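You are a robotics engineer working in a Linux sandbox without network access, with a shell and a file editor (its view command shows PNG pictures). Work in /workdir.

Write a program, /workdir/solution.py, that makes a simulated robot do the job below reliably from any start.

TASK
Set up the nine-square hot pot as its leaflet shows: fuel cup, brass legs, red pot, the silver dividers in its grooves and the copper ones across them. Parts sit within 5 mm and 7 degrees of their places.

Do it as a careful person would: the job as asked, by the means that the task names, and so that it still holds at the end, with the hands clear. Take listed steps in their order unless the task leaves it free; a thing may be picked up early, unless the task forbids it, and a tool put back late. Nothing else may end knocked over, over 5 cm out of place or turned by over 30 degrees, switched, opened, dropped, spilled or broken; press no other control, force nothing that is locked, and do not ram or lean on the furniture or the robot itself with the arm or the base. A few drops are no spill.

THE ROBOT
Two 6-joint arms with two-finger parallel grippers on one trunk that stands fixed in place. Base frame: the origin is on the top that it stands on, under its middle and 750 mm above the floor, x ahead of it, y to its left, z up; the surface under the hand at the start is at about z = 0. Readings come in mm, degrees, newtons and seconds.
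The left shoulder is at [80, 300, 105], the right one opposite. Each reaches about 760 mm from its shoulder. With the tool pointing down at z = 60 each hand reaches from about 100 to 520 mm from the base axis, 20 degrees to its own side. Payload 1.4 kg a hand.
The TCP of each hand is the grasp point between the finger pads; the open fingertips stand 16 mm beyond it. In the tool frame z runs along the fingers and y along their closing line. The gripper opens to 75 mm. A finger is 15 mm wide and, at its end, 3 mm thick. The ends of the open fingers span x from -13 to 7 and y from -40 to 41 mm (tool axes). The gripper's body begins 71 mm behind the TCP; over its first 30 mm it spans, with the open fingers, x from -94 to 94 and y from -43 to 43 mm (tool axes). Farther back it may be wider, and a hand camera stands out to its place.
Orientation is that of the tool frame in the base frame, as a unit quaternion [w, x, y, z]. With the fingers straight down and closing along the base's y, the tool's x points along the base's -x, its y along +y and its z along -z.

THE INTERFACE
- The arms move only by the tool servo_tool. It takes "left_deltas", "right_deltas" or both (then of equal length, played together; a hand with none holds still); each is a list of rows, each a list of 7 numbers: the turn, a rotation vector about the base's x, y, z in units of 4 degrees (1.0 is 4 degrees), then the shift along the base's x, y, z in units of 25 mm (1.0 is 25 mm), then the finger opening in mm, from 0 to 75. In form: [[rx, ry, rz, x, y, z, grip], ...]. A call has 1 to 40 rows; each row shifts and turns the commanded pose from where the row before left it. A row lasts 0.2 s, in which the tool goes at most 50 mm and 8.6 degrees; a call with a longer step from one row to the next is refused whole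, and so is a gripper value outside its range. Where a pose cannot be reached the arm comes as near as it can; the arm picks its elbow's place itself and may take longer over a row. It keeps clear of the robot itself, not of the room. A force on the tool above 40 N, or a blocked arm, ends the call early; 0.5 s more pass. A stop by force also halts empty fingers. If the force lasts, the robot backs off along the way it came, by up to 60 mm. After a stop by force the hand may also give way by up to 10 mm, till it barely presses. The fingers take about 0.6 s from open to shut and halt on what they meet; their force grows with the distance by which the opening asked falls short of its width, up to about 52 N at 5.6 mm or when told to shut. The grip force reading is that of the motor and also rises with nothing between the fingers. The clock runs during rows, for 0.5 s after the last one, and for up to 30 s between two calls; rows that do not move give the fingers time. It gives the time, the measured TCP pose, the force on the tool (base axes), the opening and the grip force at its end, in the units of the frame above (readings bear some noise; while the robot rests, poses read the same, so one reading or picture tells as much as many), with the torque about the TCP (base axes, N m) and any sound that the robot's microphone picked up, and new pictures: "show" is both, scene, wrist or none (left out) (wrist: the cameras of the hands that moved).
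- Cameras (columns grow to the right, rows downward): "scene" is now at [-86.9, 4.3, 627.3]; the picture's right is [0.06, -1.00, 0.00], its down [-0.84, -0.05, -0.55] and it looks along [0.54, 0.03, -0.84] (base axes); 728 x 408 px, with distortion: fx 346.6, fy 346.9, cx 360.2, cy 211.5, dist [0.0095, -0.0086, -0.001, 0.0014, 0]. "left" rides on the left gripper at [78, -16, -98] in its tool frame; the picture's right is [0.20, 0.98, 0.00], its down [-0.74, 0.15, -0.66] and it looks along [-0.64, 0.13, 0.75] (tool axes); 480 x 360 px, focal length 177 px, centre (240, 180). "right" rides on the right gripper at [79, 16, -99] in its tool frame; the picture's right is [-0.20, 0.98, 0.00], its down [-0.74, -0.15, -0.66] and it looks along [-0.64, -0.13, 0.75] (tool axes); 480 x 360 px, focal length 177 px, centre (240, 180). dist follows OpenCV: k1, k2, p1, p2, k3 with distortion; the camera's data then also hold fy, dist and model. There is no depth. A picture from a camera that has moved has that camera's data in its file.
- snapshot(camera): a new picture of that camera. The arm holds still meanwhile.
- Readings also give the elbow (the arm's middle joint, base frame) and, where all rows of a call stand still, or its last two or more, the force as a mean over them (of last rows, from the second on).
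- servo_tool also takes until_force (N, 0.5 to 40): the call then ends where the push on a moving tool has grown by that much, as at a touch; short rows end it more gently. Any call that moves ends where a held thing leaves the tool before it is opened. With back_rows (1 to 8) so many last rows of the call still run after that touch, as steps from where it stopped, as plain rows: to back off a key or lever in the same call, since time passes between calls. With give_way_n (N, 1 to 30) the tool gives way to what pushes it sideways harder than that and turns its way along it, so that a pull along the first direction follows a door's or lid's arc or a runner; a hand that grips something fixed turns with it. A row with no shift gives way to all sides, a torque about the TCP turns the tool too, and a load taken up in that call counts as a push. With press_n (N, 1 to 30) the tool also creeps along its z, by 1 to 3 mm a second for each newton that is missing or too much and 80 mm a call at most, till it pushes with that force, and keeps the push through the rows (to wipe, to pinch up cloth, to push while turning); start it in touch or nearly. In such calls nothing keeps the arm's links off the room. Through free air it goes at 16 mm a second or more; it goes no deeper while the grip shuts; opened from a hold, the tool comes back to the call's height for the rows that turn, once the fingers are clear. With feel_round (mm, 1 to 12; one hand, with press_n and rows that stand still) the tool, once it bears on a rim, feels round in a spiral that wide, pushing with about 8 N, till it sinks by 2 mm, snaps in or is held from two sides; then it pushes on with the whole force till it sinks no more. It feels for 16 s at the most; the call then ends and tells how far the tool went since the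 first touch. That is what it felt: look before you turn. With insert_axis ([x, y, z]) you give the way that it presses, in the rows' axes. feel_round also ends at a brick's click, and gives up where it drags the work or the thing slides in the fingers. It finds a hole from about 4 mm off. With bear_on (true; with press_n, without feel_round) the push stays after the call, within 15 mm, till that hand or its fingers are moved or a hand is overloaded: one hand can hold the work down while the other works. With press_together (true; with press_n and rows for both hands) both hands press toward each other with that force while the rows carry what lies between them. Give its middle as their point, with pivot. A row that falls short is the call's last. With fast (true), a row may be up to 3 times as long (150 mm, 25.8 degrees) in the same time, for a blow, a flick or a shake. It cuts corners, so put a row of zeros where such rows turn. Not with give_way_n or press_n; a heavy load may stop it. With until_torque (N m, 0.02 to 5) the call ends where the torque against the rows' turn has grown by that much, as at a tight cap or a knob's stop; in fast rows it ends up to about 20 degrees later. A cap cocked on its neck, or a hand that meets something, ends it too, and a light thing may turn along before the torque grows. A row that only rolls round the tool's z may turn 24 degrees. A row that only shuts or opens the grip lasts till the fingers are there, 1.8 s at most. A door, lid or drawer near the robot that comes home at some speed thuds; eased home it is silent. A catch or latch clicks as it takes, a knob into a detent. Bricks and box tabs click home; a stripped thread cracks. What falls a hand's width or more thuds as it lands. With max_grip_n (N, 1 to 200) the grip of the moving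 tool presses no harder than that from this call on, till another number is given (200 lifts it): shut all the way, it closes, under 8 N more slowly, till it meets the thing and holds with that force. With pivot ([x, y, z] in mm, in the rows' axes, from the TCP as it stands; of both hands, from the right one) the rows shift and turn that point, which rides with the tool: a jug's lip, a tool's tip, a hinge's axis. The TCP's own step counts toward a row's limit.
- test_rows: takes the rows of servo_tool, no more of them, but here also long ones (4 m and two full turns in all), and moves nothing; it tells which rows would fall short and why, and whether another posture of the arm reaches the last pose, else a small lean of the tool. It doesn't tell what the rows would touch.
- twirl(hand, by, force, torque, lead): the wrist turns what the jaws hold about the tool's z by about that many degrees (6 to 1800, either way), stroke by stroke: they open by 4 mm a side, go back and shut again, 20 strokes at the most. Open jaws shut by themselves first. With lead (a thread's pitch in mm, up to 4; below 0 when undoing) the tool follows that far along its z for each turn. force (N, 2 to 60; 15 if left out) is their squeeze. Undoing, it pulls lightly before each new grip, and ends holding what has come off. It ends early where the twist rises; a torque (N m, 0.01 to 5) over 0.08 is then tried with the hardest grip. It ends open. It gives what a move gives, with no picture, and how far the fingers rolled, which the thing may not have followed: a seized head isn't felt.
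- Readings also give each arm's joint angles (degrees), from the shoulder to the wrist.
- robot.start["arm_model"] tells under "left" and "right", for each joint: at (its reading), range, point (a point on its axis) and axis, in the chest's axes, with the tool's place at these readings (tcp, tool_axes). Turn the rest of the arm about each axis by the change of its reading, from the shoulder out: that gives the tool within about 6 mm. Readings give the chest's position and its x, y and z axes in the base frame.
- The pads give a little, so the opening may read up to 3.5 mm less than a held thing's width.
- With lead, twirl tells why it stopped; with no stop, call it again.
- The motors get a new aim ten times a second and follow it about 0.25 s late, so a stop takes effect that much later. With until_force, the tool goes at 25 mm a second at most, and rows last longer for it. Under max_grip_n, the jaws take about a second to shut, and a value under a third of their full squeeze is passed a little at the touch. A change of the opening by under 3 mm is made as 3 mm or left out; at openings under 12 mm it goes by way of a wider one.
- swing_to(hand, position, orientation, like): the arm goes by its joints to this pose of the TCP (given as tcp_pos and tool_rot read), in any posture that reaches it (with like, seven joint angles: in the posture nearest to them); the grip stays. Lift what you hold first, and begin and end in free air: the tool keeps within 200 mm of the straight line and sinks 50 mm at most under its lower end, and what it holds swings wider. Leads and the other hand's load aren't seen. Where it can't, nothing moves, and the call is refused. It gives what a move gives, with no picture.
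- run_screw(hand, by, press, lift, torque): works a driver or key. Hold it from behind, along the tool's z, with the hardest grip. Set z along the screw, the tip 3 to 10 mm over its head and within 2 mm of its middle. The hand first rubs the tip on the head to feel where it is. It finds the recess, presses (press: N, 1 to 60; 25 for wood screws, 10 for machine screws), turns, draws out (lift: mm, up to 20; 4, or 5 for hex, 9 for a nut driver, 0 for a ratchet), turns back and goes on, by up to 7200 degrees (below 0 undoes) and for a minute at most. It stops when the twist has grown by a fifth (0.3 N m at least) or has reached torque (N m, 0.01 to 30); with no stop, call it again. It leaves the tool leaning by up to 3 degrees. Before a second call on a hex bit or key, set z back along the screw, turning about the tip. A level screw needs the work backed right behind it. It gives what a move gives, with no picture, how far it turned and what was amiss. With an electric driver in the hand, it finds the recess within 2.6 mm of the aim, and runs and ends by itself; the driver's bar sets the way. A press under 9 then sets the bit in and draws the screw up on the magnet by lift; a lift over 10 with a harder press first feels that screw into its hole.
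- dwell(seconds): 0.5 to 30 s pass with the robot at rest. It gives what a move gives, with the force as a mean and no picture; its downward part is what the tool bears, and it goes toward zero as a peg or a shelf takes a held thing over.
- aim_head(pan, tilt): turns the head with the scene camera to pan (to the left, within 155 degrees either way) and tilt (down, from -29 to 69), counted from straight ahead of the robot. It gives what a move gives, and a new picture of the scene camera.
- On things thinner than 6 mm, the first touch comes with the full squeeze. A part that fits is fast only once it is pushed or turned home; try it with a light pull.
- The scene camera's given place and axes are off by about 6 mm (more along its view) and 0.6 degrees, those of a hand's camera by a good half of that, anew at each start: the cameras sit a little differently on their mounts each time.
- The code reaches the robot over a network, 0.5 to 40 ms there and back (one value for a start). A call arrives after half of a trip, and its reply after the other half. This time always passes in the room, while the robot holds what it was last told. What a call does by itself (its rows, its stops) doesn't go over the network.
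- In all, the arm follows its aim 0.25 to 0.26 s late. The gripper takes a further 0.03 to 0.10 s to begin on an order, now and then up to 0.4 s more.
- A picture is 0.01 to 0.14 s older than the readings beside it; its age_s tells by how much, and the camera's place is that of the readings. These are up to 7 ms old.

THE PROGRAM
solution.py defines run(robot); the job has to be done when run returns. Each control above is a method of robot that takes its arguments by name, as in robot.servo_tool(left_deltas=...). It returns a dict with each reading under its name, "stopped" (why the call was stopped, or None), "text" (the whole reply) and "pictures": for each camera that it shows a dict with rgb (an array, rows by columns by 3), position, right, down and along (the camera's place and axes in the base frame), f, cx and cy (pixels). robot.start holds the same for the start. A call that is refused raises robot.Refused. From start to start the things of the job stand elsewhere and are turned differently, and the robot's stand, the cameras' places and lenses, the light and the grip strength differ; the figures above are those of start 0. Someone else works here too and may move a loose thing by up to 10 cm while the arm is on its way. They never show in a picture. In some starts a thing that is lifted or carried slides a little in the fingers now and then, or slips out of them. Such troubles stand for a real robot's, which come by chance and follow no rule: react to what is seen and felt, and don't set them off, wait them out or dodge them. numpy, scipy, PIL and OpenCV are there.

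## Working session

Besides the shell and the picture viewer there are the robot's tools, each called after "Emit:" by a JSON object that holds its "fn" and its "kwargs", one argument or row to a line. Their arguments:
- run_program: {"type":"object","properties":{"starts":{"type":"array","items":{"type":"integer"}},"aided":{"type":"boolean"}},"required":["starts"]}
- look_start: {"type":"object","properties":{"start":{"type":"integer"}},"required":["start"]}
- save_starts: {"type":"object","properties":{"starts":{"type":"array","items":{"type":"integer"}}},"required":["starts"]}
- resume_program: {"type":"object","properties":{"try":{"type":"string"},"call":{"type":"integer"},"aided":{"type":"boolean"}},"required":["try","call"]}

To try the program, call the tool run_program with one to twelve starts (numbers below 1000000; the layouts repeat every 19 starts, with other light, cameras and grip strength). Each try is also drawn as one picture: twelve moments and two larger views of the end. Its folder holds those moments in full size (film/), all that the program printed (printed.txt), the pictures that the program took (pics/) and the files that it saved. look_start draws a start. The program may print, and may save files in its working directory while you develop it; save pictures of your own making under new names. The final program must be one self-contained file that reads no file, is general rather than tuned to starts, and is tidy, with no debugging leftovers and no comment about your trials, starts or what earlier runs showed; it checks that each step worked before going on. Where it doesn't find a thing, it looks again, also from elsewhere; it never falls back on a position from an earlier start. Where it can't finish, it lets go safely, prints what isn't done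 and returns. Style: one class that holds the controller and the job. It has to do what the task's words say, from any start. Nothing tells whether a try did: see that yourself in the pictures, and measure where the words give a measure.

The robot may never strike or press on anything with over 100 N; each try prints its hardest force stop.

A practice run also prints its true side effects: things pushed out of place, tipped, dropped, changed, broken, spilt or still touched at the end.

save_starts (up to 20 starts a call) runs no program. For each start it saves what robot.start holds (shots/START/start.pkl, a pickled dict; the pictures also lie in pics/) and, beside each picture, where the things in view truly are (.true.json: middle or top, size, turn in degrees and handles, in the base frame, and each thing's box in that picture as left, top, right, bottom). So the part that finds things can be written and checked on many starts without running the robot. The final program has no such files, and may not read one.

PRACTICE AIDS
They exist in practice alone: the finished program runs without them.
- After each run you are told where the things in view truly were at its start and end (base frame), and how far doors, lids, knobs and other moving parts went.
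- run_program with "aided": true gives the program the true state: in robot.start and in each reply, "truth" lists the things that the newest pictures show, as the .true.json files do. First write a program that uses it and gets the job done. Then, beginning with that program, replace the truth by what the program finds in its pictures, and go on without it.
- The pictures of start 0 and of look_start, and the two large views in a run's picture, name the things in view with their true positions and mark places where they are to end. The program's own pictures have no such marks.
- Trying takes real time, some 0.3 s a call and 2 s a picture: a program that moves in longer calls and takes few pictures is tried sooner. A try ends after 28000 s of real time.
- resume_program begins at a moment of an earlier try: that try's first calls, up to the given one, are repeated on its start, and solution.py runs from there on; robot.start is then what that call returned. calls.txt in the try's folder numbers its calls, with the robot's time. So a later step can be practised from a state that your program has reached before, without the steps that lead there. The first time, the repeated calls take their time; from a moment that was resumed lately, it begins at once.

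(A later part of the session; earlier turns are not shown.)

```bash
cd /workdir; cat src/p2.py
```

```text
# --------------------------------------------------------------------------------------- the job

STANDING = spread(40, 40, .15, .05, .05, 6)
ARM_PLAY = spread(.6, .6, .5, .12, .12, .15)
IMAGE_JITTER = spread(.1, .1, .1, .03, .03, .03)
NUDGED = spread(8, 8, 0, 0, 0, 4)
UNSETTLED = spread(3, 3, 3, 3, 3, 3)
UNSEATED = spread(3, 3, 4, 1, 3, 2)
JOLTED = spread(2, .3, 0, 2.5, 0, .3)
GOOD_FIT, SHARP_FIT = 0.6, 0.88
CLUTTER = 65
HEAD_TILT = 58
LONGEST_ROW = 49, 8.4
STAND_OFF = 62
HAND_OVER_COST = 12
LOAD_SAG = spread(3, 3, 3, 1.5, 1.5, .5)
LITTLE_SEEN = 12
MOST_TROUBLES, MOST_FUMBLES = 20, 3
NOWHERE = pose(z=-1000)


class HotPot:
    """The controller (estimation, planning, motion) and the job. Trouble raises RuntimeError."""

    def __init__(self, robot):
        self.robot = robot
        self.reading = robot.start
        self.goal = {hand: self.read_pose(hand) for hand in SIDE}
        self.command = dict(self.goal)
        self.opening = {hand: min(75.0, self.reading[f'{hand}_gripper_width']) for hand in SIDE}
        self.held = dict.fromkeys(SIDE)
        self.grasp = dict.fromkeys(SIDE)
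        self.seated = {}
        self.lost = {}
        self.loose = set()
        self.plan, self.failures, self.fumbles = None, [], 0
        self.surveyed, self.backdrop = False, None
        self.bounds = 560, 1000, -1000
        self.turn_costs = {}
        self.shares = {camera: [SHARP_FIT] for camera in ('scene', *SIDE)}
        self.random = np.random.default_rng(0)
        self.frames = {}
        self.state, self.covariance = np.zeros(0), np.zeros((0, 0))
        for hand in SIDE:
            self.attach(f'{hand} base', None, pose(60, 300 * SIDE[hand]), spread(4, 4, 3, .4, .4, .1))
            self.attach(f'{hand} joints', f'{hand} base', None, np.radians([1.2, 1.2, 1.2, 2.2, 1.5, 2.5]))
            self.attach(f'{hand} sag', f'{hand} joints', pose(), np.zeros(6))
            self.attach(hand, f'{hand} sag', pose(), ARM_PLAY)
            self.attach(f'{hand} camera', hand, camera_mount(hand), spread(3, 2.2, 3, .25, .25, .25))
        self.attach('scene camera', None, pose(), np.zeros(6))
        for name in LOOKS:
            self.attach(name, None, NOWHERE, STANDING)
        for name, (x, y) in RACKED.items():
            self.attach(name, 'rack', pose(x, y, 8), spread(1.5, .3, .1, 1, .1, .2))

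    # ---- frames and their uncertainty

    def attach(self, name, parent, rest, sigma):
        """Sets a frame anew, at the given pose in its parent and with the given uncertainty."""
        if name in self.frames:
            slot = self.frames[name].slot
        else:
            slot = slice(len(self.state), len(self.state) + 6)
            self.state, self.covariance = np.pad(self.state, (0, 6)), np.pad(self.covariance, (0, 6))
        self.frames[name] = Record(parent=parent, rest=rest, slot=slot)
        self.state[slot] = self.covariance[slot] = self.covariance[:, slot] = 0
        self.loosen(name, sigma)

    def loosen(self, name, sigma, axes=np.eye(4)):
        """Adds to a frame's uncertainty, given in the axes of a pose in that frame."""
        slot, root = self.frames[name].slot, adjoint(axes) * sigma
        self.covariance[slot, slot] += root @ root.T

    def local(self, name):
        """A frame's pose in its parent."""
        frame = self.frames[name]
        if frame.rest is not None:
            return frame.rest @ from_twist(self.state[frame.slot])
        hand = kind_of(name)
        q = self.read_joints(hand) + np.degrees(self.state[frame.slot])
        return invert(self.frames[frame.parent].rest) @ forward(hand, q)

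    def where(self, name):
        return pose() if name is None else self.where(self.frames[name].parent) @ self.local(name)

    def sensitivity(self, name):
        """The frame's twist in the base frame for each change of the state."""
        if name is None:
            return np.zeros((6, len(self.state)))
        frame = self.frames[name]
        result = self.sensitivity(frame.parent)
        result[:, frame.slot] = adjoint(self.where(name))
        if frame.rest is None:
            hand = kind_of(name)
            q = self.read_joints(hand) + np.degrees(self.state[frame.slot])
            back = invert(forward(hand, q))
            nudged = [difference(pose(), back @ forward(hand, q + step)) for step in np.eye(6) * 0.05]
            result[:, frame.slot] = result[:, frame.slot] @ np.transpose(nudged) / math.radians(0.05)
        return result

    def things(self):
        return [name for name in self.frames if kind_of(name) in SHAPES]

    def read_pose(self, hand):
        w, *axis = self.reading[f'{hand}_tool_rot']
        sine = np.linalg.norm(axis) + 1e-12
        return from_twist([*self.reading[f'{hand}_tcp_pos'], *np.multiply(axis, 2 * math.atan2(sine, w) / sine)])

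    def read_joints(self, hand):
        return joints(hand, self.read_pose(hand))

    def read_push(self, hand):
        """The upward force on the tool."""
        return self.reading.get(f'{hand}_mean force', self.reading[f'{hand}_ft_force'])[2]

    def read_width(self, hand):
        return self.reading[f'{hand}_gripper_width']

    def arm_errors(self, hand):
        """What is known of an arm's errors: at its base, in its joints and at its tool."""
        base = self.local(f'{hand} base') @ invert(self.frames[f'{hand} base'].rest)
        offsets = np.degrees(self.state[self.frames[f'{hand} joints'].slot])
        return base, offsets, self.local(f'{hand} sag') @ self.local(hand)

    def motors(self, hand, T):
        """The joint readings at which the tool is truly at T."""
        base, offsets, tip = self.arm_errors(hand)
        return joints(hand, invert(base) @ T @ invert(tip)) - offsets

    def tool_at(self, hand, q):
        base, offsets, tip = self.arm_errors(hand)
        return base @ forward(hand, q + offsets) @ tip

    # ---- seeing

    def make_view(self, camera, picture):
        image = np.sqrt(picture['rgb'].astype('f4') + 6)
        smooth = cv2.blur(image, (1, 3))
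        grain = np.median(np.linalg.norm(smooth[:, 1:] - smooth[:, :-1], axis=2))
        return Record(camera=camera, rgb=picture['rgb'], image=image, floor=max(0.15, 1.5 * grain),
                      colours=colour_maps(picture['rgb']),
                      focal=np.array([picture['f'], picture.get('fy', picture['f'])]),
                      centre=np.array([picture['cx'], picture['cy']]) - 0.5,
                      distortion=picture.get('dist', np.zeros(4))[:4])

    def snapshot(self, camera):
        return self.make_view(camera, self.robot.snapshot(camera=camera)['pictures'][camera])

    def aim_head(self, pan, tilt):
        self.reading, self.backdrop = self.robot.aim_head(pan=pan, tilt=tilt), None
        picture = self.reading['pictures']['scene']
        axes = [picture[key] for key in ('right', 'down', 'along')]
        self.attach('scene camera', None, from_axes(picture['position'], axes), spread(4, 4, 7, .5, .5, .5))
        return self.make_view('scene', picture)

    def features(self, name):
        """A thing's edge pieces and coloured points; the rack's include those of the parts in it."""
        model = SHAPES[kind_of(name)]
        edges, skin = model.edges, dict(model.skin)
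        for part in self.things():
            if name == 'rack' == self.frames[part].parent:
                model, T = SHAPES[kind_of(part)], self.local(part)
                edges = np.r_[edges, apply(T, model.edges)]
                for colour, points in model.skin.items():
                    skin[colour] = np.r_[skin.get(colour, points[:0]), apply(T, points)]
        return edges, skin

    def unhidden(self, view, points, hiders):
        """Which points the camera sees past the hiders and the arms, and at which pixels."""
        camera = self.where(f'{view.camera} camera')
        eye, seen = camera[:3, 3], apply(invert(camera), points)
        pixels = project(view, seen)
        clear = (seen[:, 2] > 20) & (pixels > 3).all(1) & (pixels < np.array(view.rgb.shape[1::-1]) - 4).all(1)
        hiders = [(SHAPES[kind_of(name)], self.where(name), -0.3) for name in hiders]
        for hand in SIDE:
            if hand == view.camera:
                hiders.append((gripper_shape(hand, self.read_width(hand)), self.where(hand), 0.5))
                continue
            balls = self.balls_now(hand)
            rays = points - eye
            along = np.clip(rays @ (balls[:, :3] - eye).T / (rays * rays).sum(1)[:, None], 0, 1)
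            miss = np.linalg.norm(eye + along[..., None] * rays[:, None] - balls[:, :3], axis=2)
            clear &= (miss > balls[:, 3]).all(1)
        for model, place, margin in hiders:
            back = invert(place)
            clear[clear] = ~hidden(apply(back, points[clear]), apply(back, eye), model, margin)
        return clear, pixels

    def visible(self, view, name, hiders):
        """Those of a thing's features that the camera should see."""
        T, (edges, skin) = self.where(name), self.features(name)
        points = np.tensordot([[.8, .2], [.2, .8]], edges, (1, 1)).reshape(-1, 3)
        clear, pixels = self.unhidden(view, apply(T, points), hiders)
        first, second = pixels.reshape(2, -1, 2)
        edges = edges[clear.reshape(2, -1).all(0) & (np.linalg.norm(first - second, axis=1) > 1)]
        return edges, {colour: points[self.unhidden(view, apply(T, points), hiders)[0]]
                       for colour, points in skin.items()}

    def fit(self, view, name, reach=14, edges=None):
        """Updates the filter by fitting a thing's edges to a picture; tells how well they match."""
        camera = f'{view.camera} camera'
        self.attach('lens', camera, pose(), IMAGE_JITTER)
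        start, chosen = self.state.copy(), edges
        for stage, width in enumerate((reach, min(reach, 4), 1.5, 1.8, 1.2, 0.9, 0.7, 0.7)):
            place = self.where(name)
            if edges is None and stage in (0, 2, 4):
                chosen = self.visible(view, name, self.things())[0]
            if len(chosen) < 6:
                self.state = start
                return Record(share=0.0, amount=0.0, surprise=0.0)
            T = invert(self.where('lens')) @ place
            J = adjoint(invert(place)) @ (self.sensitivity(name) - self.sensitivity('lens'))
            prior = J @ self.covariance @ J.T
            inverse, mean = np.linalg.inv(prior), J @ (start - self.state)
            if stage < 3:
                twist = self.feel_about(view, T, chosen, mean, prior, width)
            else:
                offsets, contrast, weight, slope = scan(view, T, chosen, 4, power=3)
                miss, trust = nearest_edges(offsets, contrast, view.floor, width)
                gain = trust * weight
                gain /= 0.25 * max(1.0, gain.sum() / 25)
                information = slope.T @ (slope * gain[:, None])
                twist = np.linalg.solve(information + inverse, slope.T @ (gain * miss) + inverse @ mean)
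            update = self.covariance @ J.T @ inverse
            self.state = start + update @ (twist - mean)
        self.covariance = self.covariance - update @ (prior - np.linalg.inv(information + inverse)) @ update.T
        self.covariance = (self.covariance + self.covariance.T) / 2
        matched = (trust > 0) & (np.abs(miss) < 0.8)
        return Record(share=np.average(matched, weights=weight), amount=weight.sum(),
                      surprise=math.sqrt((twist - mean) @ inverse @ (twist - mean)))

    def feel_about(self, view, T, edges, mean, prior, width):
        """Searches the likely twists, to some px either way, for the one that matches best."""
        offsets, contrast, weight, slope = scan(view, T, edges, round(2.5 * width) + 2)
        root = np.linalg.cholesky(prior)
        slope = slope @ root
        moves = slope.T @ slope / len(slope)
        if np.trace(moves) < (width / 3) ** 2:
            return np.zeros(6)
        response = contrast / (contrast + 3 * view.floor) * weight[:, None]
        blur = max(1.2, width / 3)
        response = gaussian_filter1d(response, blur) - 0.6 * gaussian_filter1d(response, 4 * blur)
        centre, cloud = np.zeros(6), np.linalg.inv(np.eye(6) / 2 + moves / width ** 2)
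        mean = np.linalg.solve(root, mean)
        for _ in range(7):
            tries = self.random.multivariate_normal(centre, cloud, 1200)
            column = np.clip(np.rint((tries @ slope.T - offsets[0]) * 2).astype(int), 0, len(offsets) - 1)
            score = response[np.arange(len(slope)), column].sum(1) * min(1, 60 / weight.sum())
            best = tries[np.argsort(0.08 * np.square(tries - mean).sum(1) - score)[:50]]
            centre, cloud = best.mean(0), 1.5 * np.cov(best.T)
        return root @ centre

    def in_sight(self, view, name):
        """Whether enough of a thing should show in a picture to measure it."""
        T = invert(self.where(f'{view.camera} camera')) @ self.where(name)
        ends = project(view, apply(T, self.visible(view, name, self.things())[0]))
        return np.minimum(np.linalg.norm(ends[:, 0] - ends[:, 1], axis=1) / 8, 1).sum() > LITTLE_SEEN

    def memory(self):
        return self.state.copy(), self.covariance.copy(), dict(self.frames)

    def recall(self, memory):
        self.state, self.covariance, self.frames = memory[0].copy(), memory[1].copy(), dict(memory[2])

    def see(self, view, name, *doubt, reach=14, least=GOOD_FIT):
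        """Measures a thing in a picture, and keeps the result only if it is a good match for that camera."""
        before, shares = self.memory(), self.shares[view.camera]
        if doubt:
            self.loosen(*doubt)
        result = self.fit(view, name, reach)
        if result.share >= least * min(1, np.median(shares) / SHARP_FIT) and result.surprise < 5:
            shares.append(result.share)
            return True
        self.recall(before)
        return False

    def search(self, view, name):
        """Looks for a thing that stands anywhere on the table."""
        looks, camera, maps = LOOKS[name], self.where(f'{view.camera} camera'), edge_maps(view)
        places = lattice(range(110, 580, 4), range(-520, 521, 4))
        score = np.zeros(len(places))
        if looks.rim:
            rim = pieces([circle(*looks.rim, 32)], 30)
            score += 3 * np.concatenate([edge_score(view, maps, camera, rim, chunk)
                                         for chunk in np.array_split(places, 8)])
        if looks.disc:
            colour, radius, height = looks.disc
            for scale, factor in ((0.4, 0.4), (0.8, 0.6), (1.6, -0.6)):
                score += factor * colour_score(view, camera, {colour: circle(scale * radius, height, 12)}, places)
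        before, guesses, old = self.memory(), [], self.where(name)
        heading = math.degrees(math.atan2(old[1, 0], old[0, 0]))
        for _ in range(3 if looks.rim else 1):
            centre = places[score.argmax()]
            score[np.linalg.norm(places - centre, axis=1) < 40] = -9
            guess = pose(*centre, heading), range(-looks.period // 2, looks.period // 2, 3)
            if not looks.rim:
                rough = self.best_pose(view, maps, name, pose(*centre), range(0, 360, 6), range(-90, 91, 9), 0)
                guess = rough[1], range(-9, 10, 2)
            guesses.append(self.best_pose(view, maps, name, *guess, range(-8, 9, 2), 3))
        self.attach(name, None, max(guesses, key=lambda guess: guess[0])[1], STANDING)
        if self.see(view, name, reach=2):
            return True
        self.recall(before)
        return False

    def best_pose(self, view, maps, name, T, yaws, steps, edge_weight):
        """Of the poses turned and shifted from T, the one that matches a picture best, with its score."""
        camera = self.where(f'{view.camera} camera')
        places = T[:3, 3] + lattice(steps, steps)
        family = [other for other in self.things() if self.frames[other].parent == name] + [name]
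        best = -9, T
        for count, yaw in enumerate(yaws):
            turned = pose(yaw=yaw) @ pose(*-T[:3, 3]) @ T
            if count % 4 == 0:
                self.attach(name, None, pose(*T[:3, 3]) @ turned, STANDING)
                edges, skin = self.visible(view, name, family)
            score = colour_score(view, camera, {c: apply(turned, points) for c, points in skin.items()}, places)
            if edge_weight and len(edges):
                score += edge_weight * edge_score(view, maps, camera, apply(turned, edges), places)
            if score.max() > best[0]:
                best = score.max(), pose(*places[score.argmax()]) @ turned
        return best

    # ---- planning

    def arm_balls(self, hand, q, carried):
        """Balls (x, y, z, radius) over an arm at the joint readings q, the carried ones first."""
        base, offsets, tip = self.arm_errors(hand)
        shoulder, elbow, wrist, tool = links(hand, q + offsets)
        arm = np.r_[np.linspace(shoulder, elbow, 6), np.linspace(elbow, wrist, 6)[1:]]
        centres = apply(base, np.r_[apply(tool @ tip, carried[:, :3]), arm])
        return np.c_[centres, np.r_[carried[:, 3], [45] * 5, 58, [42] * 5]]

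    def balls_now(self, hand):
        return self.arm_balls(hand, self.read_joints(hand), hand_balls(hand, self.read_width(hand)))
```

```bash
cd /workdir; cat src/p3.py
```

```text
    def clearance(self, hand, path, opening, other_arm=(), load=None, skip=None):
        """The gap between an arm with its load (kind, pose in the hand) and all else, along a path."""
        carried = hand_balls(hand, opening)
        if load:
            points = apply(load[1], SHAPES[load[0]].edges[::2].mean(1))
            carried = np.r_[carried, np.c_[points, np.zeros(len(points))]]
        balls = np.array([self.arm_balls(hand, q, carried) for q in path])
        centres, radii, count = balls[..., :3], balls[..., 3], len(carried)
        x, y, z = centres.transpose(2, 0, 1)
        back, left, right = self.bounds
        gap = np.minimum.reduce([z, (back - x) * 0.9 + z * 0.43,
                                 np.maximum(z - CLUTTER, np.minimum(left - y, y - right))])
        others = np.array([*MAST, *other_arm])
        apart = cdist(centres.reshape(-1, 3), others[:, :3]) - others[:, 3] - 6
        gap = np.minimum(gap, apart.min(1).reshape(gap.shape))
        own = np.linalg.norm(centres[:, :count, None] - centres[:, None, count:count + 4], axis=3)
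        gap[:, :count] = np.minimum(gap[:, :count], own.min(2) - radii[0, count])
        for name in self.things():
            if name not in (skip, self.held[hand]):
                model, points = SHAPES[kind_of(name)], apply(invert(self.where(name)), centres)
                near = np.linalg.norm(points - model.centre, axis=2) - radii < model.radius + 25
                depth = np.tensordot(points[near], model.planes[..., :3], (1, 2)) + model.planes[..., 3]
                gap[near] = np.minimum(gap[near], depth.max(2).min(1))
        return np.delete(gap - radii, count, 1).min(1)

    def load_of(self, hand):
        name = self.held[hand]
        return name and (kind_of(name), self.local(name))

    def nearest(self, hand, T):
        """Joint readings that put the tool at or near T, leaning it if the joint limits demand it."""
        for _ in range(20):
            q = self.motors(hand, T)
            q += max(0, LOW[2] + 2.5 - q[2]) * np.array([0, -0.49, 1, -0.51, 0, 0])
            allowed = np.clip(q, LOW + 2.5, HIGH - 2.5)
            if np.abs(q - allowed).max() < 0.1:
                break
            T = np.c_[self.tool_at(hand, allowed)[:, :3], T[:, 3]]
        return allowed

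    def straight(self, hand, A, B):
        twist = difference(A, B)
        count = math.ceil(max(size(twist)[0] / 10, size(twist)[1] / 3, 1))
        return [self.nearest(hand, displaced(A, twist * t)) for t in np.linspace(0, 1, count + 1)]

    def swing(self, hand, a, b):
        """A path between joint readings that keeps to an even height and keeps the load upright."""
        A, B = self.tool_at(hand, a), self.tool_at(hand, b)
        up = self.local(self.held[hand])[:3, 2] if self.held[hand] else None
        count = math.ceil(max(size(difference(A, B))[0] / 14, np.abs(b - a).max() / 4, 1))
        path = []
        for t in np.linspace(0, 1, count + 1):
            T, blend = self.tool_at(hand, a + t * (b - a)), A + t * (B - A)
            T[2, 3] = blend[2, 3]
            if up is not None:
                T = displaced(T, [0, 0, 0, *np.cross(T[:3, :3] @ up, blend[:3, :3] @ up)])
            path.append(self.nearest(hand, T))
        return path

    def route(self, hand, T, opening):
        """A path to T that passes well over all things: up, across and down."""
        start, best = self.tool_at(hand, joints(hand, self.goal[hand])), (-np.inf, None)
        for height, inward in itertools.product(range(0, 301, 30), (0, 70, -30)):
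            if 0 < height < min(start[2, 3], T[2, 3]):
                continue
            ups = []
            for end in (start, T):
                toward = np.r_[[60, 300 * SIDE[hand]] - end[:2, 3], 0]
                high = raised(end, max(0, height - end[2, 3]))
                aside = pose(*toward * inward / np.linalg.norm(toward)) @ high
                ups.append(self.straight(hand, end, high) + self.straight(hand, high, aside) if inward > 0
                           else self.straight(hand, end, aside))
            path = ups[0] + self.swing(hand, ups[0][-1], ups[1][-1]) + ups[1][::-1]
            gap = self.clearance(hand, path, opening, self.balls_now(OTHER[hand]), self.load_of(hand))
            places = np.array([forward(hand, q)[:3, 3] for q in path])
            near_ends = [gap[i] - 2 + 0.15 * np.linalg.norm(places - places[i], axis=1) for i in (0, -1)]
            slack = (gap - np.minimum(22, np.minimum(*near_ends))).min()
            if slack >= 0:
                return path
            if slack > best[0] and gap.min() > min(0, gap[0] - 3, gap[-1] - 3):
                best = slack, path
        if best[1] is None:
            raise RuntimeError(f'the {hand} arm has no clear way')
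        return best[1]

    def strain(self, hand, T, rise):
        """The cost, as to the joint limits, of bringing the tool to T and straight up from there."""
        spare = room(self.motors(hand, T))
        if spare > 3:
            spare = min(spare, room(self.motors(hand, raised(T, rise))))
        tried = sum(side == hand and np.less(size(difference(T, tool)), 22).all() for side, tool in self.failures)
        return tightness(spare, 3, 14) + 8 * tried

    def crowding(self, hand, T, opening, other_arm=(), skip=None):
        """The cost, as to the things around, of bringing the open hand to T along its fingers."""
        path = [self.nearest(hand, backed(T, distance)) for distance in (0, 15, 40, STAND_OFF)]
        if path[-1][2] < LOW[2] + 8:
            return np.inf
        return tightness(self.clearance(hand, path, opening, other_arm, skip=skip).min(), 2, 10)

    def open_seats(self, kind):
        taken = [seat for name, seat in self.seated.items() if kind_of(name) == kind]
        return [seat for seat in range(len(KINDS[kind].seats)) if seat not in taken]

    def plan_seating(self, hand, kind, seat, grasp):
        """The best way for a hand to fill a seat with a part in that grasp, or None."""
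        if grasp.seating == np.inf:
            return None
        spec, options = KINDS[kind], []
        for turn in spec.turns:
            place = spec.seats[seat] @ pose(yaw=turn)
            T = self.where(spec.base) @ place @ grasp.pose
            options.append(Record(hand=hand, name=self.held[hand], spec=spec, seat=seat, place=place, tool=T,
                                  cost=grasp.seating + self.turn_costs.get((kind, turn), 0)
                                  + self.strain(hand, T, spec.hover)))
        return cheapest(options, lambda plan: self.crowding(hand, plan.tool, grasp.opening,
                                                            skip=self.held[OTHER[hand]]))

    def weigh_turns(self):
        """The copper dividers leave the least choice of grasps, so the pot is turned to suit them."""
        hand = 'left' if self.where('rack')[1, 3] > self.where('plate')[1, 3] else 'right'
        pot, copper = KINDS['pot'], KINDS['copper']
        central = [grasp for grasp in copper.grasps if abs(grasp.pose[0, 3]) < 5 and grasp.seating < 2]
        for turn in pot.turns:
            base = self.where('plate') @ pot.seats[0] @ pose(yaw=turn)
            self.turn_costs['pot', turn] = sum(
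                min(20, *(grasp.seating + self.strain(hand, base @ seat @ grasp.pose, copper.hover)
                          for grasp in central)) for seat in copper.seats)

    def seating_costs(self, kind, seat):
        """For each hand, what it costs to fill a seat from each grasp."""
        return {hand: np.array([plan.cost if plan else np.inf for plan in (
            self.plan_seating(hand, kind, seat, grasp) for grasp in KINDS[kind].grasps)]) for hand in SIDE}

    def with_hand_over(self, kind, costs):
        """The same costs, if the part may change hands once more on its way."""
        grasps, result = KINDS[kind].grasps, dict(costs)
        for hand in SIDE:
            onward = costs[OTHER[hand]] + [grasp.cost for grasp in grasps]
            useful = np.flatnonzero(onward < np.inf)
            useful = self.random.permutation(useful)[:160]
            if len(useful):
                gaps = gaps_between(hand, grasps, [grasps[i] for i in useful])
                passed = HAND_OVER_COST + (tightness(gaps, 5, 22) + onward[useful]).min(1)
                result[hand] = np.minimum(costs[hand], passed)
        return result

    def present_grasp(self, hand):
        return changed(self.grasp[hand], pose=invert(self.local(self.held[hand])))

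    def plan_pick(self, names, costs):
        """The best hand, part and grasp for picking up one of some like parts, or None."""
        spec = KINDS[kind_of(names[0])]
        options = [Record(hand=hand, name=name, grasp=grasp, tool=self.where(name) @ grasp.pose,
                          cost=grasp.cost + cost)
                   for name in names for hand in SIDE for grasp, cost in zip(spec.grasps, costs[hand]) if cost < np.inf]

        def effort(plan):
            cost = self.strain(plan.hand, plan.tool, spec.sunk + 25) if plan.tool[2, 2] < -0.2 else np.inf
            return cost if cost == np.inf else cost + self.crowding(plan.hand, plan.tool, plan.grasp.opening)

        return cheapest(options, effort)

    def plan_hand_over(self, giver, costs):
        """The best grasp and meeting place for the other hand to take the held part, or None."""
        taker, name = OTHER[giver], self.held[giver]
        grasps = KINDS[kind_of(name)].grasps
        gaps = gaps_between(giver, [self.present_grasp(giver)], grasps)[0]
        options = [Record(hand=taker, name=name, grasp=grasp, tool=None, cost=grasp.cost + cost)
                   for grasp, cost in zip(grasps, costs[taker] + tightness(gaps, 2, 22))]

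        def effort(plan):
            plan.meeting = self.plan_meeting(name, {giver: self.present_grasp(giver), taker: plan.grasp})
            return plan.meeting.cost if plan.meeting else np.inf

        return cheapest(sorted(options, key=lambda plan: plan.cost)[:12], effort)

    def plan_meeting(self, name, grasps):
        """A pose for a part at which both hands reach it in their grasps, or None."""
        left, right = grasps['left'].pose, grasps['right'].pose
        across = backed(left, 100)[:3, 3] - backed(right, 100)[:3, 3]
        ahead = np.cross(across, -left[:3, 2] - right[:3, 2]) + 1e-6
        axes = [axis / np.linalg.norm(axis) for axis in (ahead, across, np.cross(ahead, across))]
        back = invert(from_axes((left + right)[:3, 3] / 2, axes))
        options = []
        for values in self.random.uniform((180, -170, 110, -35, -100, -30), (420, 170, 300, 35, 40, 30), (500, 6)):
            place = pose(*values) @ back
            if kind_of(name) == 'pot':
                place = pose(*place[:3, 3], yaw=math.degrees(math.atan2(place[1, 0], place[0, 0])))
            spare = min(room(joints(hand, backed(place @ grasps[hand].pose, distance)))
                        for hand in SIDE for distance in (0, STAND_OFF))
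            options.append(Record(place=place, cost=tightness(spare, 7, 22) + (1 - place[2, 2]) / 2))

        def effort(meeting):
            q = {hand: self.motors(hand, meeting.place @ grasps[hand].pose) for hand in SIDE}
            arms = [self.arm_balls(hand, q[hand], hand_balls(hand, grasps[hand].opening)) for hand in SIDE]
            around = min(self.clearance(hand, [q[hand]], 50, load=(kind_of(name), invert(grasps[hand].pose)),
                                        skip=name)[0] for hand in SIDE)
            upper, whole = [arm[GRIPPER_BALLS:] for arm in arms], arms[::-1]
            apart = min((cdist(a[:, :3], b[:, :3]) - a[:, 3:] - b[:, 3]).min() for a, b in zip(upper, whole))
            return tightness(around, 15, 35) + tightness(apart, 8, 25)

        return cheapest(options, effort)

    def plan_taking(self, kind, seat):
        """The next grasp on the way to filling a seat: a pick, or a hand-over if a part is held."""
        direct, giver = self.seating_costs(kind, seat), self.holder()
        waiting = [name for name in self.things() if kind_of(name) == kind and name not in self.seated]
        for names in filter(None, ([name for name in waiting if name in self.loose], waiting)):
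            costs, enough = direct, min(map(np.min, direct.values())) + HAND_OVER_COST + 2
            for _ in range(4):
                plan = self.plan_hand_over(giver, costs) if giver else self.plan_pick(names, costs)
                if plan and (giver or plan.cost < enough):
                    return plan
                costs, enough = self.with_hand_over(kind, costs), np.inf
        raise RuntimeError(f'no hand can bring the {kind} to its place')

    def holder(self):
        return next((hand for hand in SIDE if self.held[hand]), None)

    def hardest_seat(self, kind):
        """The open seat to fill first, since the other parts would only make it harder."""
        seats = self.open_seats(kind)
        if len(seats) == 1:
            return seats[0]
        return max(seats, key=lambda seat: min(map(np.min, self.seating_costs(kind, seat).values())))

    # ---- moving

    def play(self, hand, poses, rest=2, **options):
        """Sends the tool through poses, given as they are read, and lets it come to rest."""
        twists = []
        for twist in map(difference, [self.goal[hand]] + poses, poses):
            count = 1 + int(max(np.divide(size(twist), LONGEST_ROW)))
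            twists += [twist / count] * count
        twists += [np.zeros(6)] * rest
        rows = [[*np.r_[np.degrees(t[3:]) / 4, t[:3] / 25].tolist(), float(self.opening[hand])] for t in twists]
        before = self.read_pose(hand)
        for first in range(0, len(rows), 40):
            self.reading = self.robot.servo_tool(**{f'{hand}_deltas': rows[first:first + 40]}, **options)
            stop = self.reading['stopped'] or 'out of reach' in self.reading['text'] and 'out of reach'
            if stop:
                break
        self.forget_play(hand, *size(difference(before, self.read_pose(hand))))
        self.goal[hand] = poses[-1] if poses else self.goal[hand]
        self.command[hand] = functools.reduce(displaced, twists, self.command[hand])
        short, askew = size(difference(self.read_pose(hand), self.goal[hand]))
        if stop or short > 25 or askew > 8:
            self.goal[hand] = self.command[hand] = self.read_pose(hand)
            raise RuntimeError(f'the {hand} arm stopped short: {stop or "held back"}')
        if any(map(self.emptied, SIDE)):
            raise RuntimeError('a part has slipped out')

    def emptied(self, hand):
        return self.held[hand] is not None and self.read_width(hand) < 0.5 * self.grasp[hand].width

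    def forget_play(self, hand, distance, angle):
        """The further an arm has moved, the less is known of the play in its joints."""
        kept, slot = math.exp(-distance / 120 - angle / 40) * 0.9, self.frames[hand].slot
        self.state[slot] *= kept
        self.covariance[slot] *= kept
< truncated lines 262-527 >
...])
        depths = np.sort(sample(heights, cells(points)) - points[..., 2])
        rise = depths[np.arange(count), random.choice([-1, -15], count)]
        poses[:, 2, 3] += np.maximum(rise, -points[..., 2].min(1))
        return poses

    def snug_poses(self, name):
        """The poses in which a lost part would be where it was, in a seat, or in a slot of the rack."""
        spec = KINDS[kind_of(name)]
        poses = [self.lost[name]] + ([self.backdrop.places[name]] if self.backdrop else [])
        poses += [self.where(spec.base) @ seat @ pose(yaw=turn) for seat in spec.seats for turn in spec.turns]
        return np.array(poses + [self.where('rack') @ pose(x, y, 8) for x in range(-60, 61, 10)
                                 for y in sorted({y for _, y in RACKED.values()})])

    def best_guess(self, name, clues, refuted):
        """The pose at which a lost part rests on something and best explains the pictures."""
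        spec, heights, random = KINDS[kind_of(name)], self.relief(), self.random
        model, low, high = spec.shape, cv2.erode(heights, np.ones((5, 5))), cv2.dilate(heights, np.ones((7, 7)))
        twins = [apply(self.where(other), model.centre) for other in self.things() if kind_of(other) == kind_of(name)]

        def merit(poses, blur):
            points, centres = apply_each(poses, thinned(model.edges, 50)[:, 0]), apply_each(poses, model.centre[None])[:, 0]
            sunk = (sample(low, cells(points)) - points[..., 2]).max(1)
            afloat = np.maximum(points[..., 2] - sample(high, cells(points)) - 1.5, 0)
            inward = np.maximum((centres[:, None] - points) @ circle(1, 0, 8).T - 2, 0)
            unsteady = (inward + 2 * afloat[..., None]).min(1).max(1)
            score = resemblance(clues, kind_of(name), poses, blur)
            score -= P['far'] * np.maximum(np.linalg.norm((centres - self.lost[name][:3, 3])[:, :2], axis=1) - 70, 0)
            score -= 0.1 * (cdist(centres, np.reshape(refuted, (-1, 3))) < 40).sum(1)
            score -= (cdist(centres, twins) < 8).any(1)
            return score - (P['sunk'] * np.clip(sunk - 1, 0, 20) + P['topple'] * np.minimum(unsteady, 30)) / blur ** 0.5

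        def merits(poses, blur):
            return np.concatenate([merit(chunk, blur) for chunk in np.array_split(poses, len(poses) // 500 + 1)])

        poses, snug = self.resting_poses(name, low), self.snug_poses(name)
        for keep, blur, step in ((600, 4, 9), (400, 4, 6), (300, 2, 5), (200, 2, 4), (120, 2, 3), (80, 2, 2),
                                 (60, 1, 2), (40, 1, 1.5), (25, 1, 1), (15, 1, 0.7), (8, 1, 0.5)):
            poses = np.r_[poses, snug]
            poses = poses[np.argsort(-merits(poses, blur))[:keep]]
            for _ in range(3):
                tries = np.repeat(poses, 24, 0)
                for axis in range(3):
                    tries[axis + 1::24] = jostled(poses, model.centre, 0, np.pi * poses[:, :3, axis])
                steps = step * random.normal(size=(2, len(tries), 3)) * (random.random((2, len(tries), 3)) < 0.55)
                steps[:, ::24] = 0
                tries = jostled(tries, model.centre, steps[0], steps[1] * 1.5 / model.radius)
                poses = tries[merits(tries, blur).reshape(-1, 24).argmax(1) + 24 * np.arange(len(poses))]
        return poses[merits(poses, 1).argmax()]

    def hunt(self, name):
        """Looks for a lost part from more and more sides, until two pictures agree on where it is."""
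        centre, refuted, sightings = SHAPES[kind_of(name)].centre, [], []
        self.park(*SIDE)
        clues = [self.clue(self.snapshot('scene'), name)]
        T = self.best_guess(name, clues, refuted)
        for *aim, turn in ((0, 0, -15, 0), (75, 25, 10, 0), (-75, -25, 10, 0), (0, 0, 28, 1), (40, -25, -5, 0),
                           (-40, 25, -5, 0), (60, 15, 15, 1), (-60, -15, 15, 1)):
            point = np.clip(apply(T, centre), (150, -560, 30), (540, 560, 200))
            hand = 'left' if (point[1] > 0) != (turn and abs(point[1]) < 120) else 'right'
            view = self.gaze(OTHER[hand] if self.held[hand] else hand, point, *aim)
            for other in LOOKS:
                self.see(view, other, reach=5)
            before = self.memory()
            for other in self.things():
                if self.frames[other].parent == 'rack':
                    self.see(view, other, other, JOLTED, reach=5)
            clues.append(self.clue(view, name))
            self.recall(before)
            T = self.best_guess(name, clues, refuted)
            self.attach(name, None, T, np.zeros(6))
            if self.see(view, name, name, UNSETTLED / 2, pose(*centre), reach=2):
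                sightings.append(apply(self.where(name), centre))
                if len(clues) > 3 and (cdist(sightings[-1:], sightings) < 8).sum() > 1:
                    break
            else:
                refuted.append(apply(T, centre))
            self.attach(name, None, NOWHERE, STANDING)
        else:
            raise RuntimeError(f'the {name} is nowhere to be seen')
        found = self.seat_under(name)
        if found and found[0] in self.open_seats(kind_of(name)):
            self.note_seated(name, *found)
        else:
            self.loose.add(name)

    # ---- the steps of the job

    def see_held(self, view, hand):
        """Measures how the part lies in the hand, where it may have slid.

        All pictures show it alike and share their errors, so each is set against the grasp as it was made.
        """
        name, grasp, before = self.held[hand], self.grasp[hand], self.memory()
        if not self.in_sight(view, name):
            return
        for least, scale in itertools.product((0.82, 0.72, GOOD_FIT), (1, 3, 2)):
            self.attach(name, hand, invert(grasp.pose), np.zeros(6))
            if self.see(view, name, name, grasp.slide * [scale, 1, scale, 1, scale, 1], grasp.pose,
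                        reach=10 * scale + 4, least=least + 0.08 * (scale > 1)):
                self.grasp[hand] = self.present_grasp(hand) if scale > 1 else grasp
                return
        self.recall(before)
        raise RuntimeError(f'the {name} is not seen in the hand')

    def take(self, plan):
        """Takes a part, from where it stands or lies or from the other hand."""
        hand, name, grasp, spec = plan.hand, plan.name, plan.grasp, KINDS[kind_of(plan.name)]
        giver, racked = self.holder(), self.frames[name].parent == 'rack'
        self.park(hand if giver else OTHER[hand])
        if giver:
            self.travel(giver, plan.meeting.place @ invert(self.local(name)))
            self.see_held(self.snapshot(giver), giver)
        self.opening[hand] = grasp.opening
        self.travel(hand, backed(self.where(name) @ grasp.pose, STAND_OFF))
        for distance in (40, 0):
            view = self.snapshot(hand)
            if racked and not self.locate(view, 'rack'):
                raise RuntimeError('the rack is not where it was')
            if not self.locate(view, name):
                if not giver:
                    self.lose(name)
                raise RuntimeError(f'the {name} is not where it was')
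            self.move(hand, backed(self.where(name) @ grasp.pose, distance))
            self.trim(hand, 0.8)
        if grasp.press:
            self.move(hand, backed(self.where(name) @ grasp.pose, -grasp.press), 3)
        self.grip(hand, 0, max_grip_n=spec.squeeze)
        if abs(self.read_width(hand) - grasp.width) > 2 + grasp.width / 20:
            self.grip(hand, grasp.opening)
            self.move(hand, backed(self.where(hand), STAND_OFF))
            if not giver:
                self.lose(name)
            raise RuntimeError(f'the {name} is not between the fingers')
        self.loose.discard(name)
        G = backed(grasp.pose, 1 - grasp.press if grasp.press else 0)
        self.held[hand], self.grasp[hand], self.fumbles = name, changed(grasp, pose=G), 0
        self.attach(name, hand, invert(G), np.zeros(6))
        self.loosen(name, grasp.slide, G)
        self.loosen(f'{hand} sag', LOAD_SAG * spec.heavy)
        if giver:
            self.release(giver)
            self.park(giver)
        else:
            self.move(hand, raised(self.where(hand), spec.sunk + 20), 8)
            self.trim(hand, 3)
        if racked:
            self.loosen('rack', spread(1, 1, 0, 0, 0, 0.4))
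        self.see_held(self.snapshot(hand), hand)

    def release(self, hand):
        self.held[hand] = None
        self.grip(hand, self.grasp[hand].opening)
        self.move(hand, backed(self.where(hand), STAND_OFF))

    def tool_for(self, plan, height):
        """The tool's pose at which the held part stands at a height over its seat."""
        return raised(self.where(plan.spec.base) @ plan.place, height) @ invert(self.local(plan.name))

    def line_up(self, plan):
        hand, spec = plan.hand, plan.spec
        for count in range(4):
            view = self.snapshot(hand)
            self.see_held(view, hand)
            if not self.locate(view, spec.base):
                raise RuntimeError(f'the {spec.base} is not where it was')
            off, askew = size(difference(self.where(hand), self.tool_for(plan, spec.hover)) * [1, 1, .3, 1, 1, 1])
            if count and off < 1.2 and askew < 0.8:
                return
            self.move(hand, self.tool_for(plan, spec.hover))
            self.trim(hand)

    def lower(self, plan):
        """Lowers the held part into its seat, a little at a time; tells at what height it was stopped."""
        hand, spec = plan.hand, plan.spec
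        self.move(hand, self.tool_for(plan, spec.entry + 4), 6)
        self.trim(hand)
        free = self.read_push(hand)
        for height in np.linspace(spec.entry - 4, -4, math.ceil(spec.entry / 8) + 1):
            self.move(hand, self.tool_for(plan, height), 3)
            left = self.where(hand)[2, 3] - self.tool_for(plan, 0)[2, 3]
            if left - height > 2.5 and self.read_push(hand) - free > 6:
                return max(left, 0)
        return 0

    def place(self, plan):
        hand, name, spec = plan.hand, plan.name, plan.spec
        self.travel(hand, self.tool_for(plan, spec.hover + 12))
        exact = plan.place
        for count, (x, y) in enumerate(((0, 0), (0, 0), (2.5, 1), (-2.5, -1), (-1, 2), (1, -2))):
            plan.place = exact @ pose(x, y)
            self.line_up(plan)
            left = self.lower(plan)
            if left < min(4.5 + count, 0.45 * spec.entry, 7):
                break
            self.move(hand, self.tool_for(plan, spec.hover), 8)
        else:
            raise RuntimeError(f'the {name} does not go in')
        if spec.heavy:
            self.unload(hand)
        else:
            self.move(hand, self.tool_for(plan, left / 2), 3)
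        self.note_seated(name, plan.seat, exact)
        self.release(hand)
        view = self.snapshot(hand)
        self.locate(view, spec.base)
        if self.sits(view, name):
            self.see(view, name)
        else:
            self.inspect()

    def note_seated(self, name, seat, place):
        spec = KINDS[kind_of(name)]
        self.seated[name] = seat
        self.attach(name, spec.base, place, spec.play)

    def fill(self, kind):
        """Brings one part of a kind to its seat."""
        seat = self.hardest_seat(kind)
        while seat in self.open_seats(kind):
            hand = self.holder()
            seating = hand and self.plan_seating(hand, kind, seat, self.present_grasp(hand))
            self.plan = seating or self.plan_taking(kind, seat)
            (self.place if seating else self.take)(self.plan)
            self.plan = None

    def recover(self):
        """After trouble: waits till all is at rest, notes what has been lost, and gets the hands clear."""
        self.reading = self.robot.dwell(seconds=3)
        for hand in filter(self.emptied, SIDE):
            self.lose(self.held[hand])
            self.held[hand] = self.plan = None
            self.attach(f'{hand} sag', f'{hand} joints', pose(), np.zeros(6))
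            self.goal[hand] = self.command[hand]
        if self.plan and self.plan.tool is not None:
            self.failures.append((self.plan.hand, self.plan.tool))
        for name in [] if self.lost else list(self.loose):
            self.lose(name)
        self.plan = None
        for hand in SIDE:
            q, width = self.read_joints(hand), self.read_width(hand)
            if self.clearance(hand, [q], width, self.balls_now(OTHER[hand]), self.load_of(hand))[0] < 8:
                T = self.where(hand)
                self.move(hand, raised(T, 40) if self.held[hand] else backed(T, 40), 8)
        self.fumbles += 1
        if self.holder() and self.fumbles >= MOST_FUMBLES:
            self.set_down(self.holder())

    def set_down(self, hand):
        """Lets go of the held part on a free spot of the table, where it may topple."""
        name = self.held[hand]
        points = apply(self.where(name), SHAPES[kind_of(name)].edges[:, 0])
        lowered = pose(*-points.mean(0)[:2], -points[:, 2].min()) @ self.where(hand)
        spots = [Record(tool=pose(*spot) @ lowered) for spot in lattice(range(160, 521, 30), range(-420, 421, 30))]
        for spot in spots:
            spot.cost = self.strain(hand, spot.tool, 30)
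        spot = cheapest(spots, lambda spot: tightness(self.clearance(
            hand, [self.motors(hand, raised(spot.tool, 9))], 30, load=self.load_of(hand))[0], 5, 9))
        if spot:
            self.travel(hand, raised(spot.tool, 30))
            self.move(hand, spot.tool, 4)
            self.lose(name)
            self.release(hand)

    def advance(self):
        """Does the next step of the job; tells if there is none left."""
        if not self.surveyed:
            self.survey()
        self.review()
        kinds = [kind for kind in KINDS if self.open_seats(kind)]
        if kinds:
            self.fill(kind_of(self.held[self.holder()]) if self.holder() else kinds[0])
            return False
        self.inspect()
        self.park(*SIDE)
        return not self.lost

    def attempt(self, step):
        """Runs a step; gives its result, or None if it ran into trouble."""
        try:
            return step() or False
        except (RuntimeError, np.linalg.LinAlgError, self.robot.Refused) as trouble:
            print(f'Trouble: {trouble}.')
            return None

    def run(self):
        troubles = 0
        while troubles < MOST_TROUBLES:
            done = self.attempt(self.advance)
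            if done:
                print('The hot pot is set up.')
                return
            if done is None:
                troubles += 1
                self.attempt(self.recover)
        if self.holder():
            self.attempt(lambda: self.set_down(self.holder()))
        self.attempt(lambda: self.park(*SIDE))
        print('Not in place:', ', '.join(name for name in ('cup', 'pot', *RACKED) if name not in self.seated))


def run(robot):
    HotPot(robot).run()
```

```bash
cd /workdir; sed -n 260,530p src/p3.py
```

```text
        self.state[slot] *= kept
        self.covariance[slot] *= kept
        self.covariance[:, slot] *= kept
        self.loosen(hand, ARM_PLAY * math.sqrt(1 - kept ** 2))
        self.loosen(f'{hand} joints', np.full(6, math.radians(0.04) * math.sqrt(distance / 300)))

    def follow(self, hand, path, pace):
        """Runs along joint readings, easing in and out, at the most pace mm in a row."""
        poses = [self.goal[hand]] + [forward(hand, q) for q in path]
        path = np.array([joints(hand, poses[0])] + path)
        steps = [size(difference(a, b)) for a, b in zip(poses, poses[1:])]
        effort = np.cumsum([0] + [max(mm / pace, angle / min(8, pace / 4), 1e-6) for mm, angle in steps])
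        t = np.linspace(0, 1, math.ceil(1.5 * effort[-1]) + 1)[1:]
        timed = np.transpose([np.interp(effort[-1] * t * t * (3 - 2 * t), effort, q) for q in path.T])
        self.play(hand, [forward(hand, q) for q in timed])

    def move(self, hand, T, pace=15):
        self.follow(hand, self.straight(hand, self.tool_at(hand, joints(hand, self.goal[hand])), T), pace)

    def travel(self, hand, T):
        if not self.laden(hand):
            self.goal[hand] = self.command[hand]
        path = self.route(hand, T, self.read_width(hand) if self.held[hand] else self.opening[hand])
        self.follow(hand, path, 28 if self.held[hand] else 44)

    def laden(self, hand):
        return self.held[hand] is not None and KINDS[kind_of(self.held[hand])].heavy

    def trim(self, hand, tolerance=0.6):
        """Makes up for the distance by which the soft arm has come to rest off its goal."""
        goal = self.goal[hand]
        for _ in range(3):
            error = difference(self.read_pose(hand), goal)
            near = np.linalg.norm(error[:3] * [1, 1, 0.5]) < tolerance and size(error)[1] < 0.7 * tolerance
            if near or size(difference(self.read_pose(hand), self.command[hand]))[1] > 2.8 + 3 * self.laden(hand):
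                return
            self.goal[hand] = displaced(goal, -0.8 * error)
            self.play(hand, [goal])

    def unload(self, hand):
        """Lets the seat take a part's weight, so that the arm doesn't spring when the fingers open."""
        T = self.where(hand)
        self.attach(f'{hand} sag', f'{hand} joints', pose(), np.zeros(6))
        self.goal[hand] = self.command[hand]
        self.move(hand, T, 4)

    def grip(self, hand, opening, **options):
        self.opening[hand] = opening
        self.play(hand, [], rest=5, **options)

    def park(self, *hands):
        for hand in hands:
            if np.abs(self.read_joints(hand) - PARKED).max() > 8:
                self.travel(hand, self.tool_at(hand, PARKED))

    # ---- finding things

    def gaze(self, hand, point, roll=0, lean=0, tilt=28):
        """Points a hand's camera at a place from a safe height, and takes a picture."""
        azimuth = math.degrees(math.atan2(point[1] - 300 * SIDE[hand], point[0] - 60))
        self.park(OTHER[hand])
        for share, distance in itertools.product((1, 0.7, 0.4, 0), (150, 185, 220)):
            T = (pose(*point, yaw=azimuth, pitch=(28 - tilt) * share - 28, roll=lean * share)
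                 @ pose(z=distance, yaw=roll * share) @ DOWN)
            q = self.nearest(hand, T)
            if size(difference(T, self.tool_at(hand, q)))[1] < 12 and self.clearance(hand, [q], 75)[0] > 30:
                break
        self.travel(hand, T)
        return self.snapshot(hand)

    def views_of_table(self):
        """Pictures from more and more places: the head's first, then the hands'."""
        self.park(*SIDE)
        yield self.snapshot('scene')
        for pan in (20, -20, 0):
            yield self.aim_head(pan, HEAD_TILT)
        for hand, x, y in itertools.product(SIDE, (250, 420), (50, 280)):
            if not self.held[hand]:
                yield self.gaze(hand, (x, y * SIDE[hand], 70))

    def find(self, names):
        views = self.views_of_table()
        while names:
            view = next(views, None)
            if view is None:
                raise RuntimeError(f'the {names[0]} is nowhere to be seen')
            names = [name for name in names if not self.search(view, name)]

    def check_mount(self, hand):
        """Finds how a hand's camera sits on its mount from where it sees the fingers."""
        good = 0
        for opening in (75, 36, 55, 20, 66, 45):
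            self.grip(hand, opening)
            before = self.memory()
            result = self.fit(self.snapshot(hand), hand, 4, gripper_shape(hand, self.read_width(hand)).edges)
            if result.share < 0.75 or result.surprise > 4:
                self.recall(before)
            good += result.share >= 0.75 and result.surprise <= 4
            if good == 2:
                return

    def survey(self):
        """Finds the things, and learns each arm's errors by looking at them from several sides."""
        for hand in SIDE:
            T = self.where(hand)
            self.move(hand, raised(T, max(0, 185 - T[2, 3])), 25)
        for hand in SIDE:
            self.park(hand)
            self.check_mount(hand)
        self.aim_head(0, HEAD_TILT)
        self.find(list(LOOKS))
        self.fence()
        for hand, own in (('right', 'rack'), ('left', 'pot')):
            for name, roll, lean in (('plate', 0, 0), ('plate', 70, 12), ('plate', -70, -12), (own, 0, 0)):
                view = self.gaze(hand, self.where(name)[:3, 3] + [0, 0, 25 if name == 'plate' else 55], roll, lean)
                if self.see(view, name):
                    for other in LOOKS:
                        if other != name:
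                            self.see(view, other)
        self.weigh_turns()
        self.surveyed = True

    def fence(self, old=(0, 0, 0)):
        """Beyond the job's things the table isn't known to be free: behind, to the left and right."""
        points = np.concatenate([apply(self.where(name), SHAPES[kind_of(name)].edges[:, 0])
                                 for name in self.things() if name not in self.held.values()])
        bounds = points[:, 0].max() + 12, points[:, 1].max() + 45, points[:, 1].min() - 45
        self.bounds = max(bounds[0], old[0]), max(bounds[1], old[1]), min(bounds[2], old[2])

    def locate(self, view, name):
        """Measures a thing anew, as far as it is in sight; tells if it is about where it was."""
        return not self.in_sight(view, name) or self.see(view, name) or self.see(view, name, name, NUDGED)

    def lose(self, name):
        """Notes that a part is no longer where it was."""
        self.lost[name] = self.where(name)
        self.seated.pop(name, None)
        self.loose.discard(name)
        self.attach(name, None, NOWHERE, STANDING)

    def seat_under(self, name, ray=np.zeros(3)):
        """The seat that a part is found to sit in, with the exact place there; or None.

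        Along the ray on which it was seen, its place is known less well.
        """
        spec = KINDS[kind_of(name)]
        middle = pose(*spec.shape.centre)
        for (seat, place), turn in itertools.product(enumerate(spec.seats), spec.turns):
            place = place @ pose(yaw=turn)
            error = difference(self.where(spec.base) @ place @ middle, self.where(name) @ middle)
            error[:3] -= 0.5 * ray * (ray @ error[:3])
            if size(error)[0] < 4.5 and np.degrees(np.abs(error[3:])).max() < 5.5:
                return seat, place
        return None

    def sits(self, view, name):
        """Measures a seated part with an open mind; tells if it is in its seat, as far as it shows."""
        if not self.in_sight(view, name):
            return True
        before, centre = self.memory(), SHAPES[kind_of(name)].centre
        ray = apply(self.where(name), centre) - self.where(f'{view.camera} camera')[:3, 3]
        seat = (self.see(view, name, name, UNSEATED, pose(*centre), reach=4)
                and self.seat_under(name, ray / np.linalg.norm(ray)))
        self.recall(before)
        return bool(seat)

    def inspect(self):
        """Looks at what has been built, for parts that have left their seats."""
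        base = 'pot' if 'pot' in self.seated else 'plate'
        top = self.where(base)[:3, 3] + [0, 0, 60]
        view = self.gaze('left' if top[1] > 0 else 'right', top, 20)
        if self.locate(view, base):
            for name in list(self.seated):
                if base in (name, KINDS[kind_of(name)].base) and not self.sits(view, name):
                    self.lose(name)

    def review(self):
        """With the arms out of the way, checks where the things are, and finds those that have moved."""
        self.park(*SIDE)
        view = self.snapshot('scene')
        moved = [name for name in LOOKS if self.frames[name].parent is None and name not in self.lost
                 and not self.locate(view, name)]
        for name in KINDS.keys() & moved:
            self.lose(name)
        if moved or self.lost:
            for name in list(self.lost):
                if not self.stands_free(view, name):
                    self.hunt(name)
                del self.lost[name]
            self.find([name for name in moved if name not in KINDS])
            self.fence(self.bounds)
            self.weigh_turns()
            self.park(*SIDE)
            view = self.snapshot('scene')
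        self.backdrop = Record(image=view.image, places={name: self.where(name) for name in self.things()})

    # ---- finding a part that has fallen

    def stands_free(self, view, name):
        """Whether a lost cup or pot is found upright on the bare table."""
        heights, before = self.relief(), self.memory()
        if name in LOOKS and self.search(view, name):
            if not sample(heights, cells(apply(self.where(name), KINDS[name].wrapping[0]))).any():
                return True
        self.recall(before)
        return False

    def clue(self, view, name):
        """What a picture tells of a lost part: how its edges and its pixels speak for or against it."""
        kind, camera = kind_of(name), self.where(f'{view.camera} camera')
        back, lines = invert(camera), edge_maps(view, thin=True)
        telling = np.zeros_like(lines[0])
        if kind in TINTS:
            telling += np.clip(P['pos'] * metal_map(view.rgb, kind), -P['neg'], 1)

        def blank(image, points):
            if apply(back, points)[:, 2].min() > 20:
                cv2.fillConvexPoly(image, cv2.convexHull(project(view, apply(back, points)).round().astype('i4')), 0)

        known, free, still = np.zeros_like(lines), np.ones_like(telling), 0
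        for other in self.things():
            T = self.where(other)
            if kind_of(other) == kind:
                blank(telling, apply(T, SHAPES[kind].edges[:, 0]))
            ends = project(view, apply(back @ T, self.visible(view, other, self.things())[0]))
            for (a, b), direction in zip(ends.round().astype(int).tolist(), directions(ends)):
                for near in (direction - 1, direction, direction - 7):
                    cv2.line(known[near], a, b, 1, 2)
        for hand in SIDE:
            if hand == view.camera:
                for finger in gripper_shape(hand, self.read_width(hand)).solids[1:]:
                    blank(free, apply(self.where(hand), finger))
            else:
                for ball in self.balls_now(hand):
                    blank(free, ball[:3] + circle(1.2 * ball[3] + 8, 0, 12) @ back[:3, :3])
        if view.camera == 'scene' and self.backdrop:
            change = np.linalg.norm(cv2.GaussianBlur(view.image - self.backdrop.image, (0, 0), 0.8), axis=2)
            change = np.clip(change / (2.5 * view.floor) - 1, -1, 1)
            blank(change, apply(self.backdrop.places[name], SHAPES[kind].edges[:, 0]))
            telling += change
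            still = np.clip(-cv2.dilate(change, np.ones((5, 5))), 0, 1)
        lines *= (1 - (1 - P['known']) * known) * (1 - still)
        usual = blurred(lines, 10) * P['local']
        edges = {blur: (np.minimum(2.5 * blur * (blurred(lines, blur) - usual), 0.8) - P['tau'] / blur - P['still'] * still) * free
                 for blur in (1, 2, 4)}
        return Record(view=view, camera=camera, edges=edges, telling=telling * free,
                      skyline=skyline(self.relief(), camera[:3, 3]))

    def relief(self):
        """A map of the height of the known things over the table."""
        heights = np.zeros((700, 400), 'f4')
        solids = [apply(self.where(name), points) for name in self.things() if name not in self.held.values()
                  for points in SHAPES[kind_of(name)].solids]
        for points in sorted(solids, key=lambda points: points[:, 2].max()):
            outline = cv2.convexHull(cells(points).round().astype('i4'))
            cv2.fillConvexPoly(heights, outline, max(0, points[:, 2].max()))
        return heights

    def resting_poses(self, name, heights, count=60000):
        """Random poses in which a lost part lies on the table or on the things near where it was."""
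        spec, random = KINDS[kind_of(name)], self.random
        centre = spec.shape.centre
        poses = np.array([pose(roll=roll) for roll in (0, 90, 90, 180, 270, 270)])[random.integers(6, size=count)]
        poses = jostled(poses, centre, 0, random.uniform(-np.pi, np.pi, (count, 1)) * [0, 0, 1])
        shifts = random.normal(size=(count, 3)) * random.choice([50, 130], (count, 1))
        tilts = random.normal(size=(count, 3)) * random.choice([0, 0, 0.15, 0.3, 0.6], (count, 1)) * [1, 1, 0]
        poses = jostled(poses, centre, apply(self.lost[name], centre) - centre + shifts, tilts)
        points = apply_each(poses, spec.wrapping[0])
        depths = np.sort(sample(heights, cells(points)) - points[..., 2])
        rise = depths[np.arange(count), random.choice([-1, -15], count)]
        poses[:, 2, 3] += np.maximum(rise, -points[..., 2].min(1))
```

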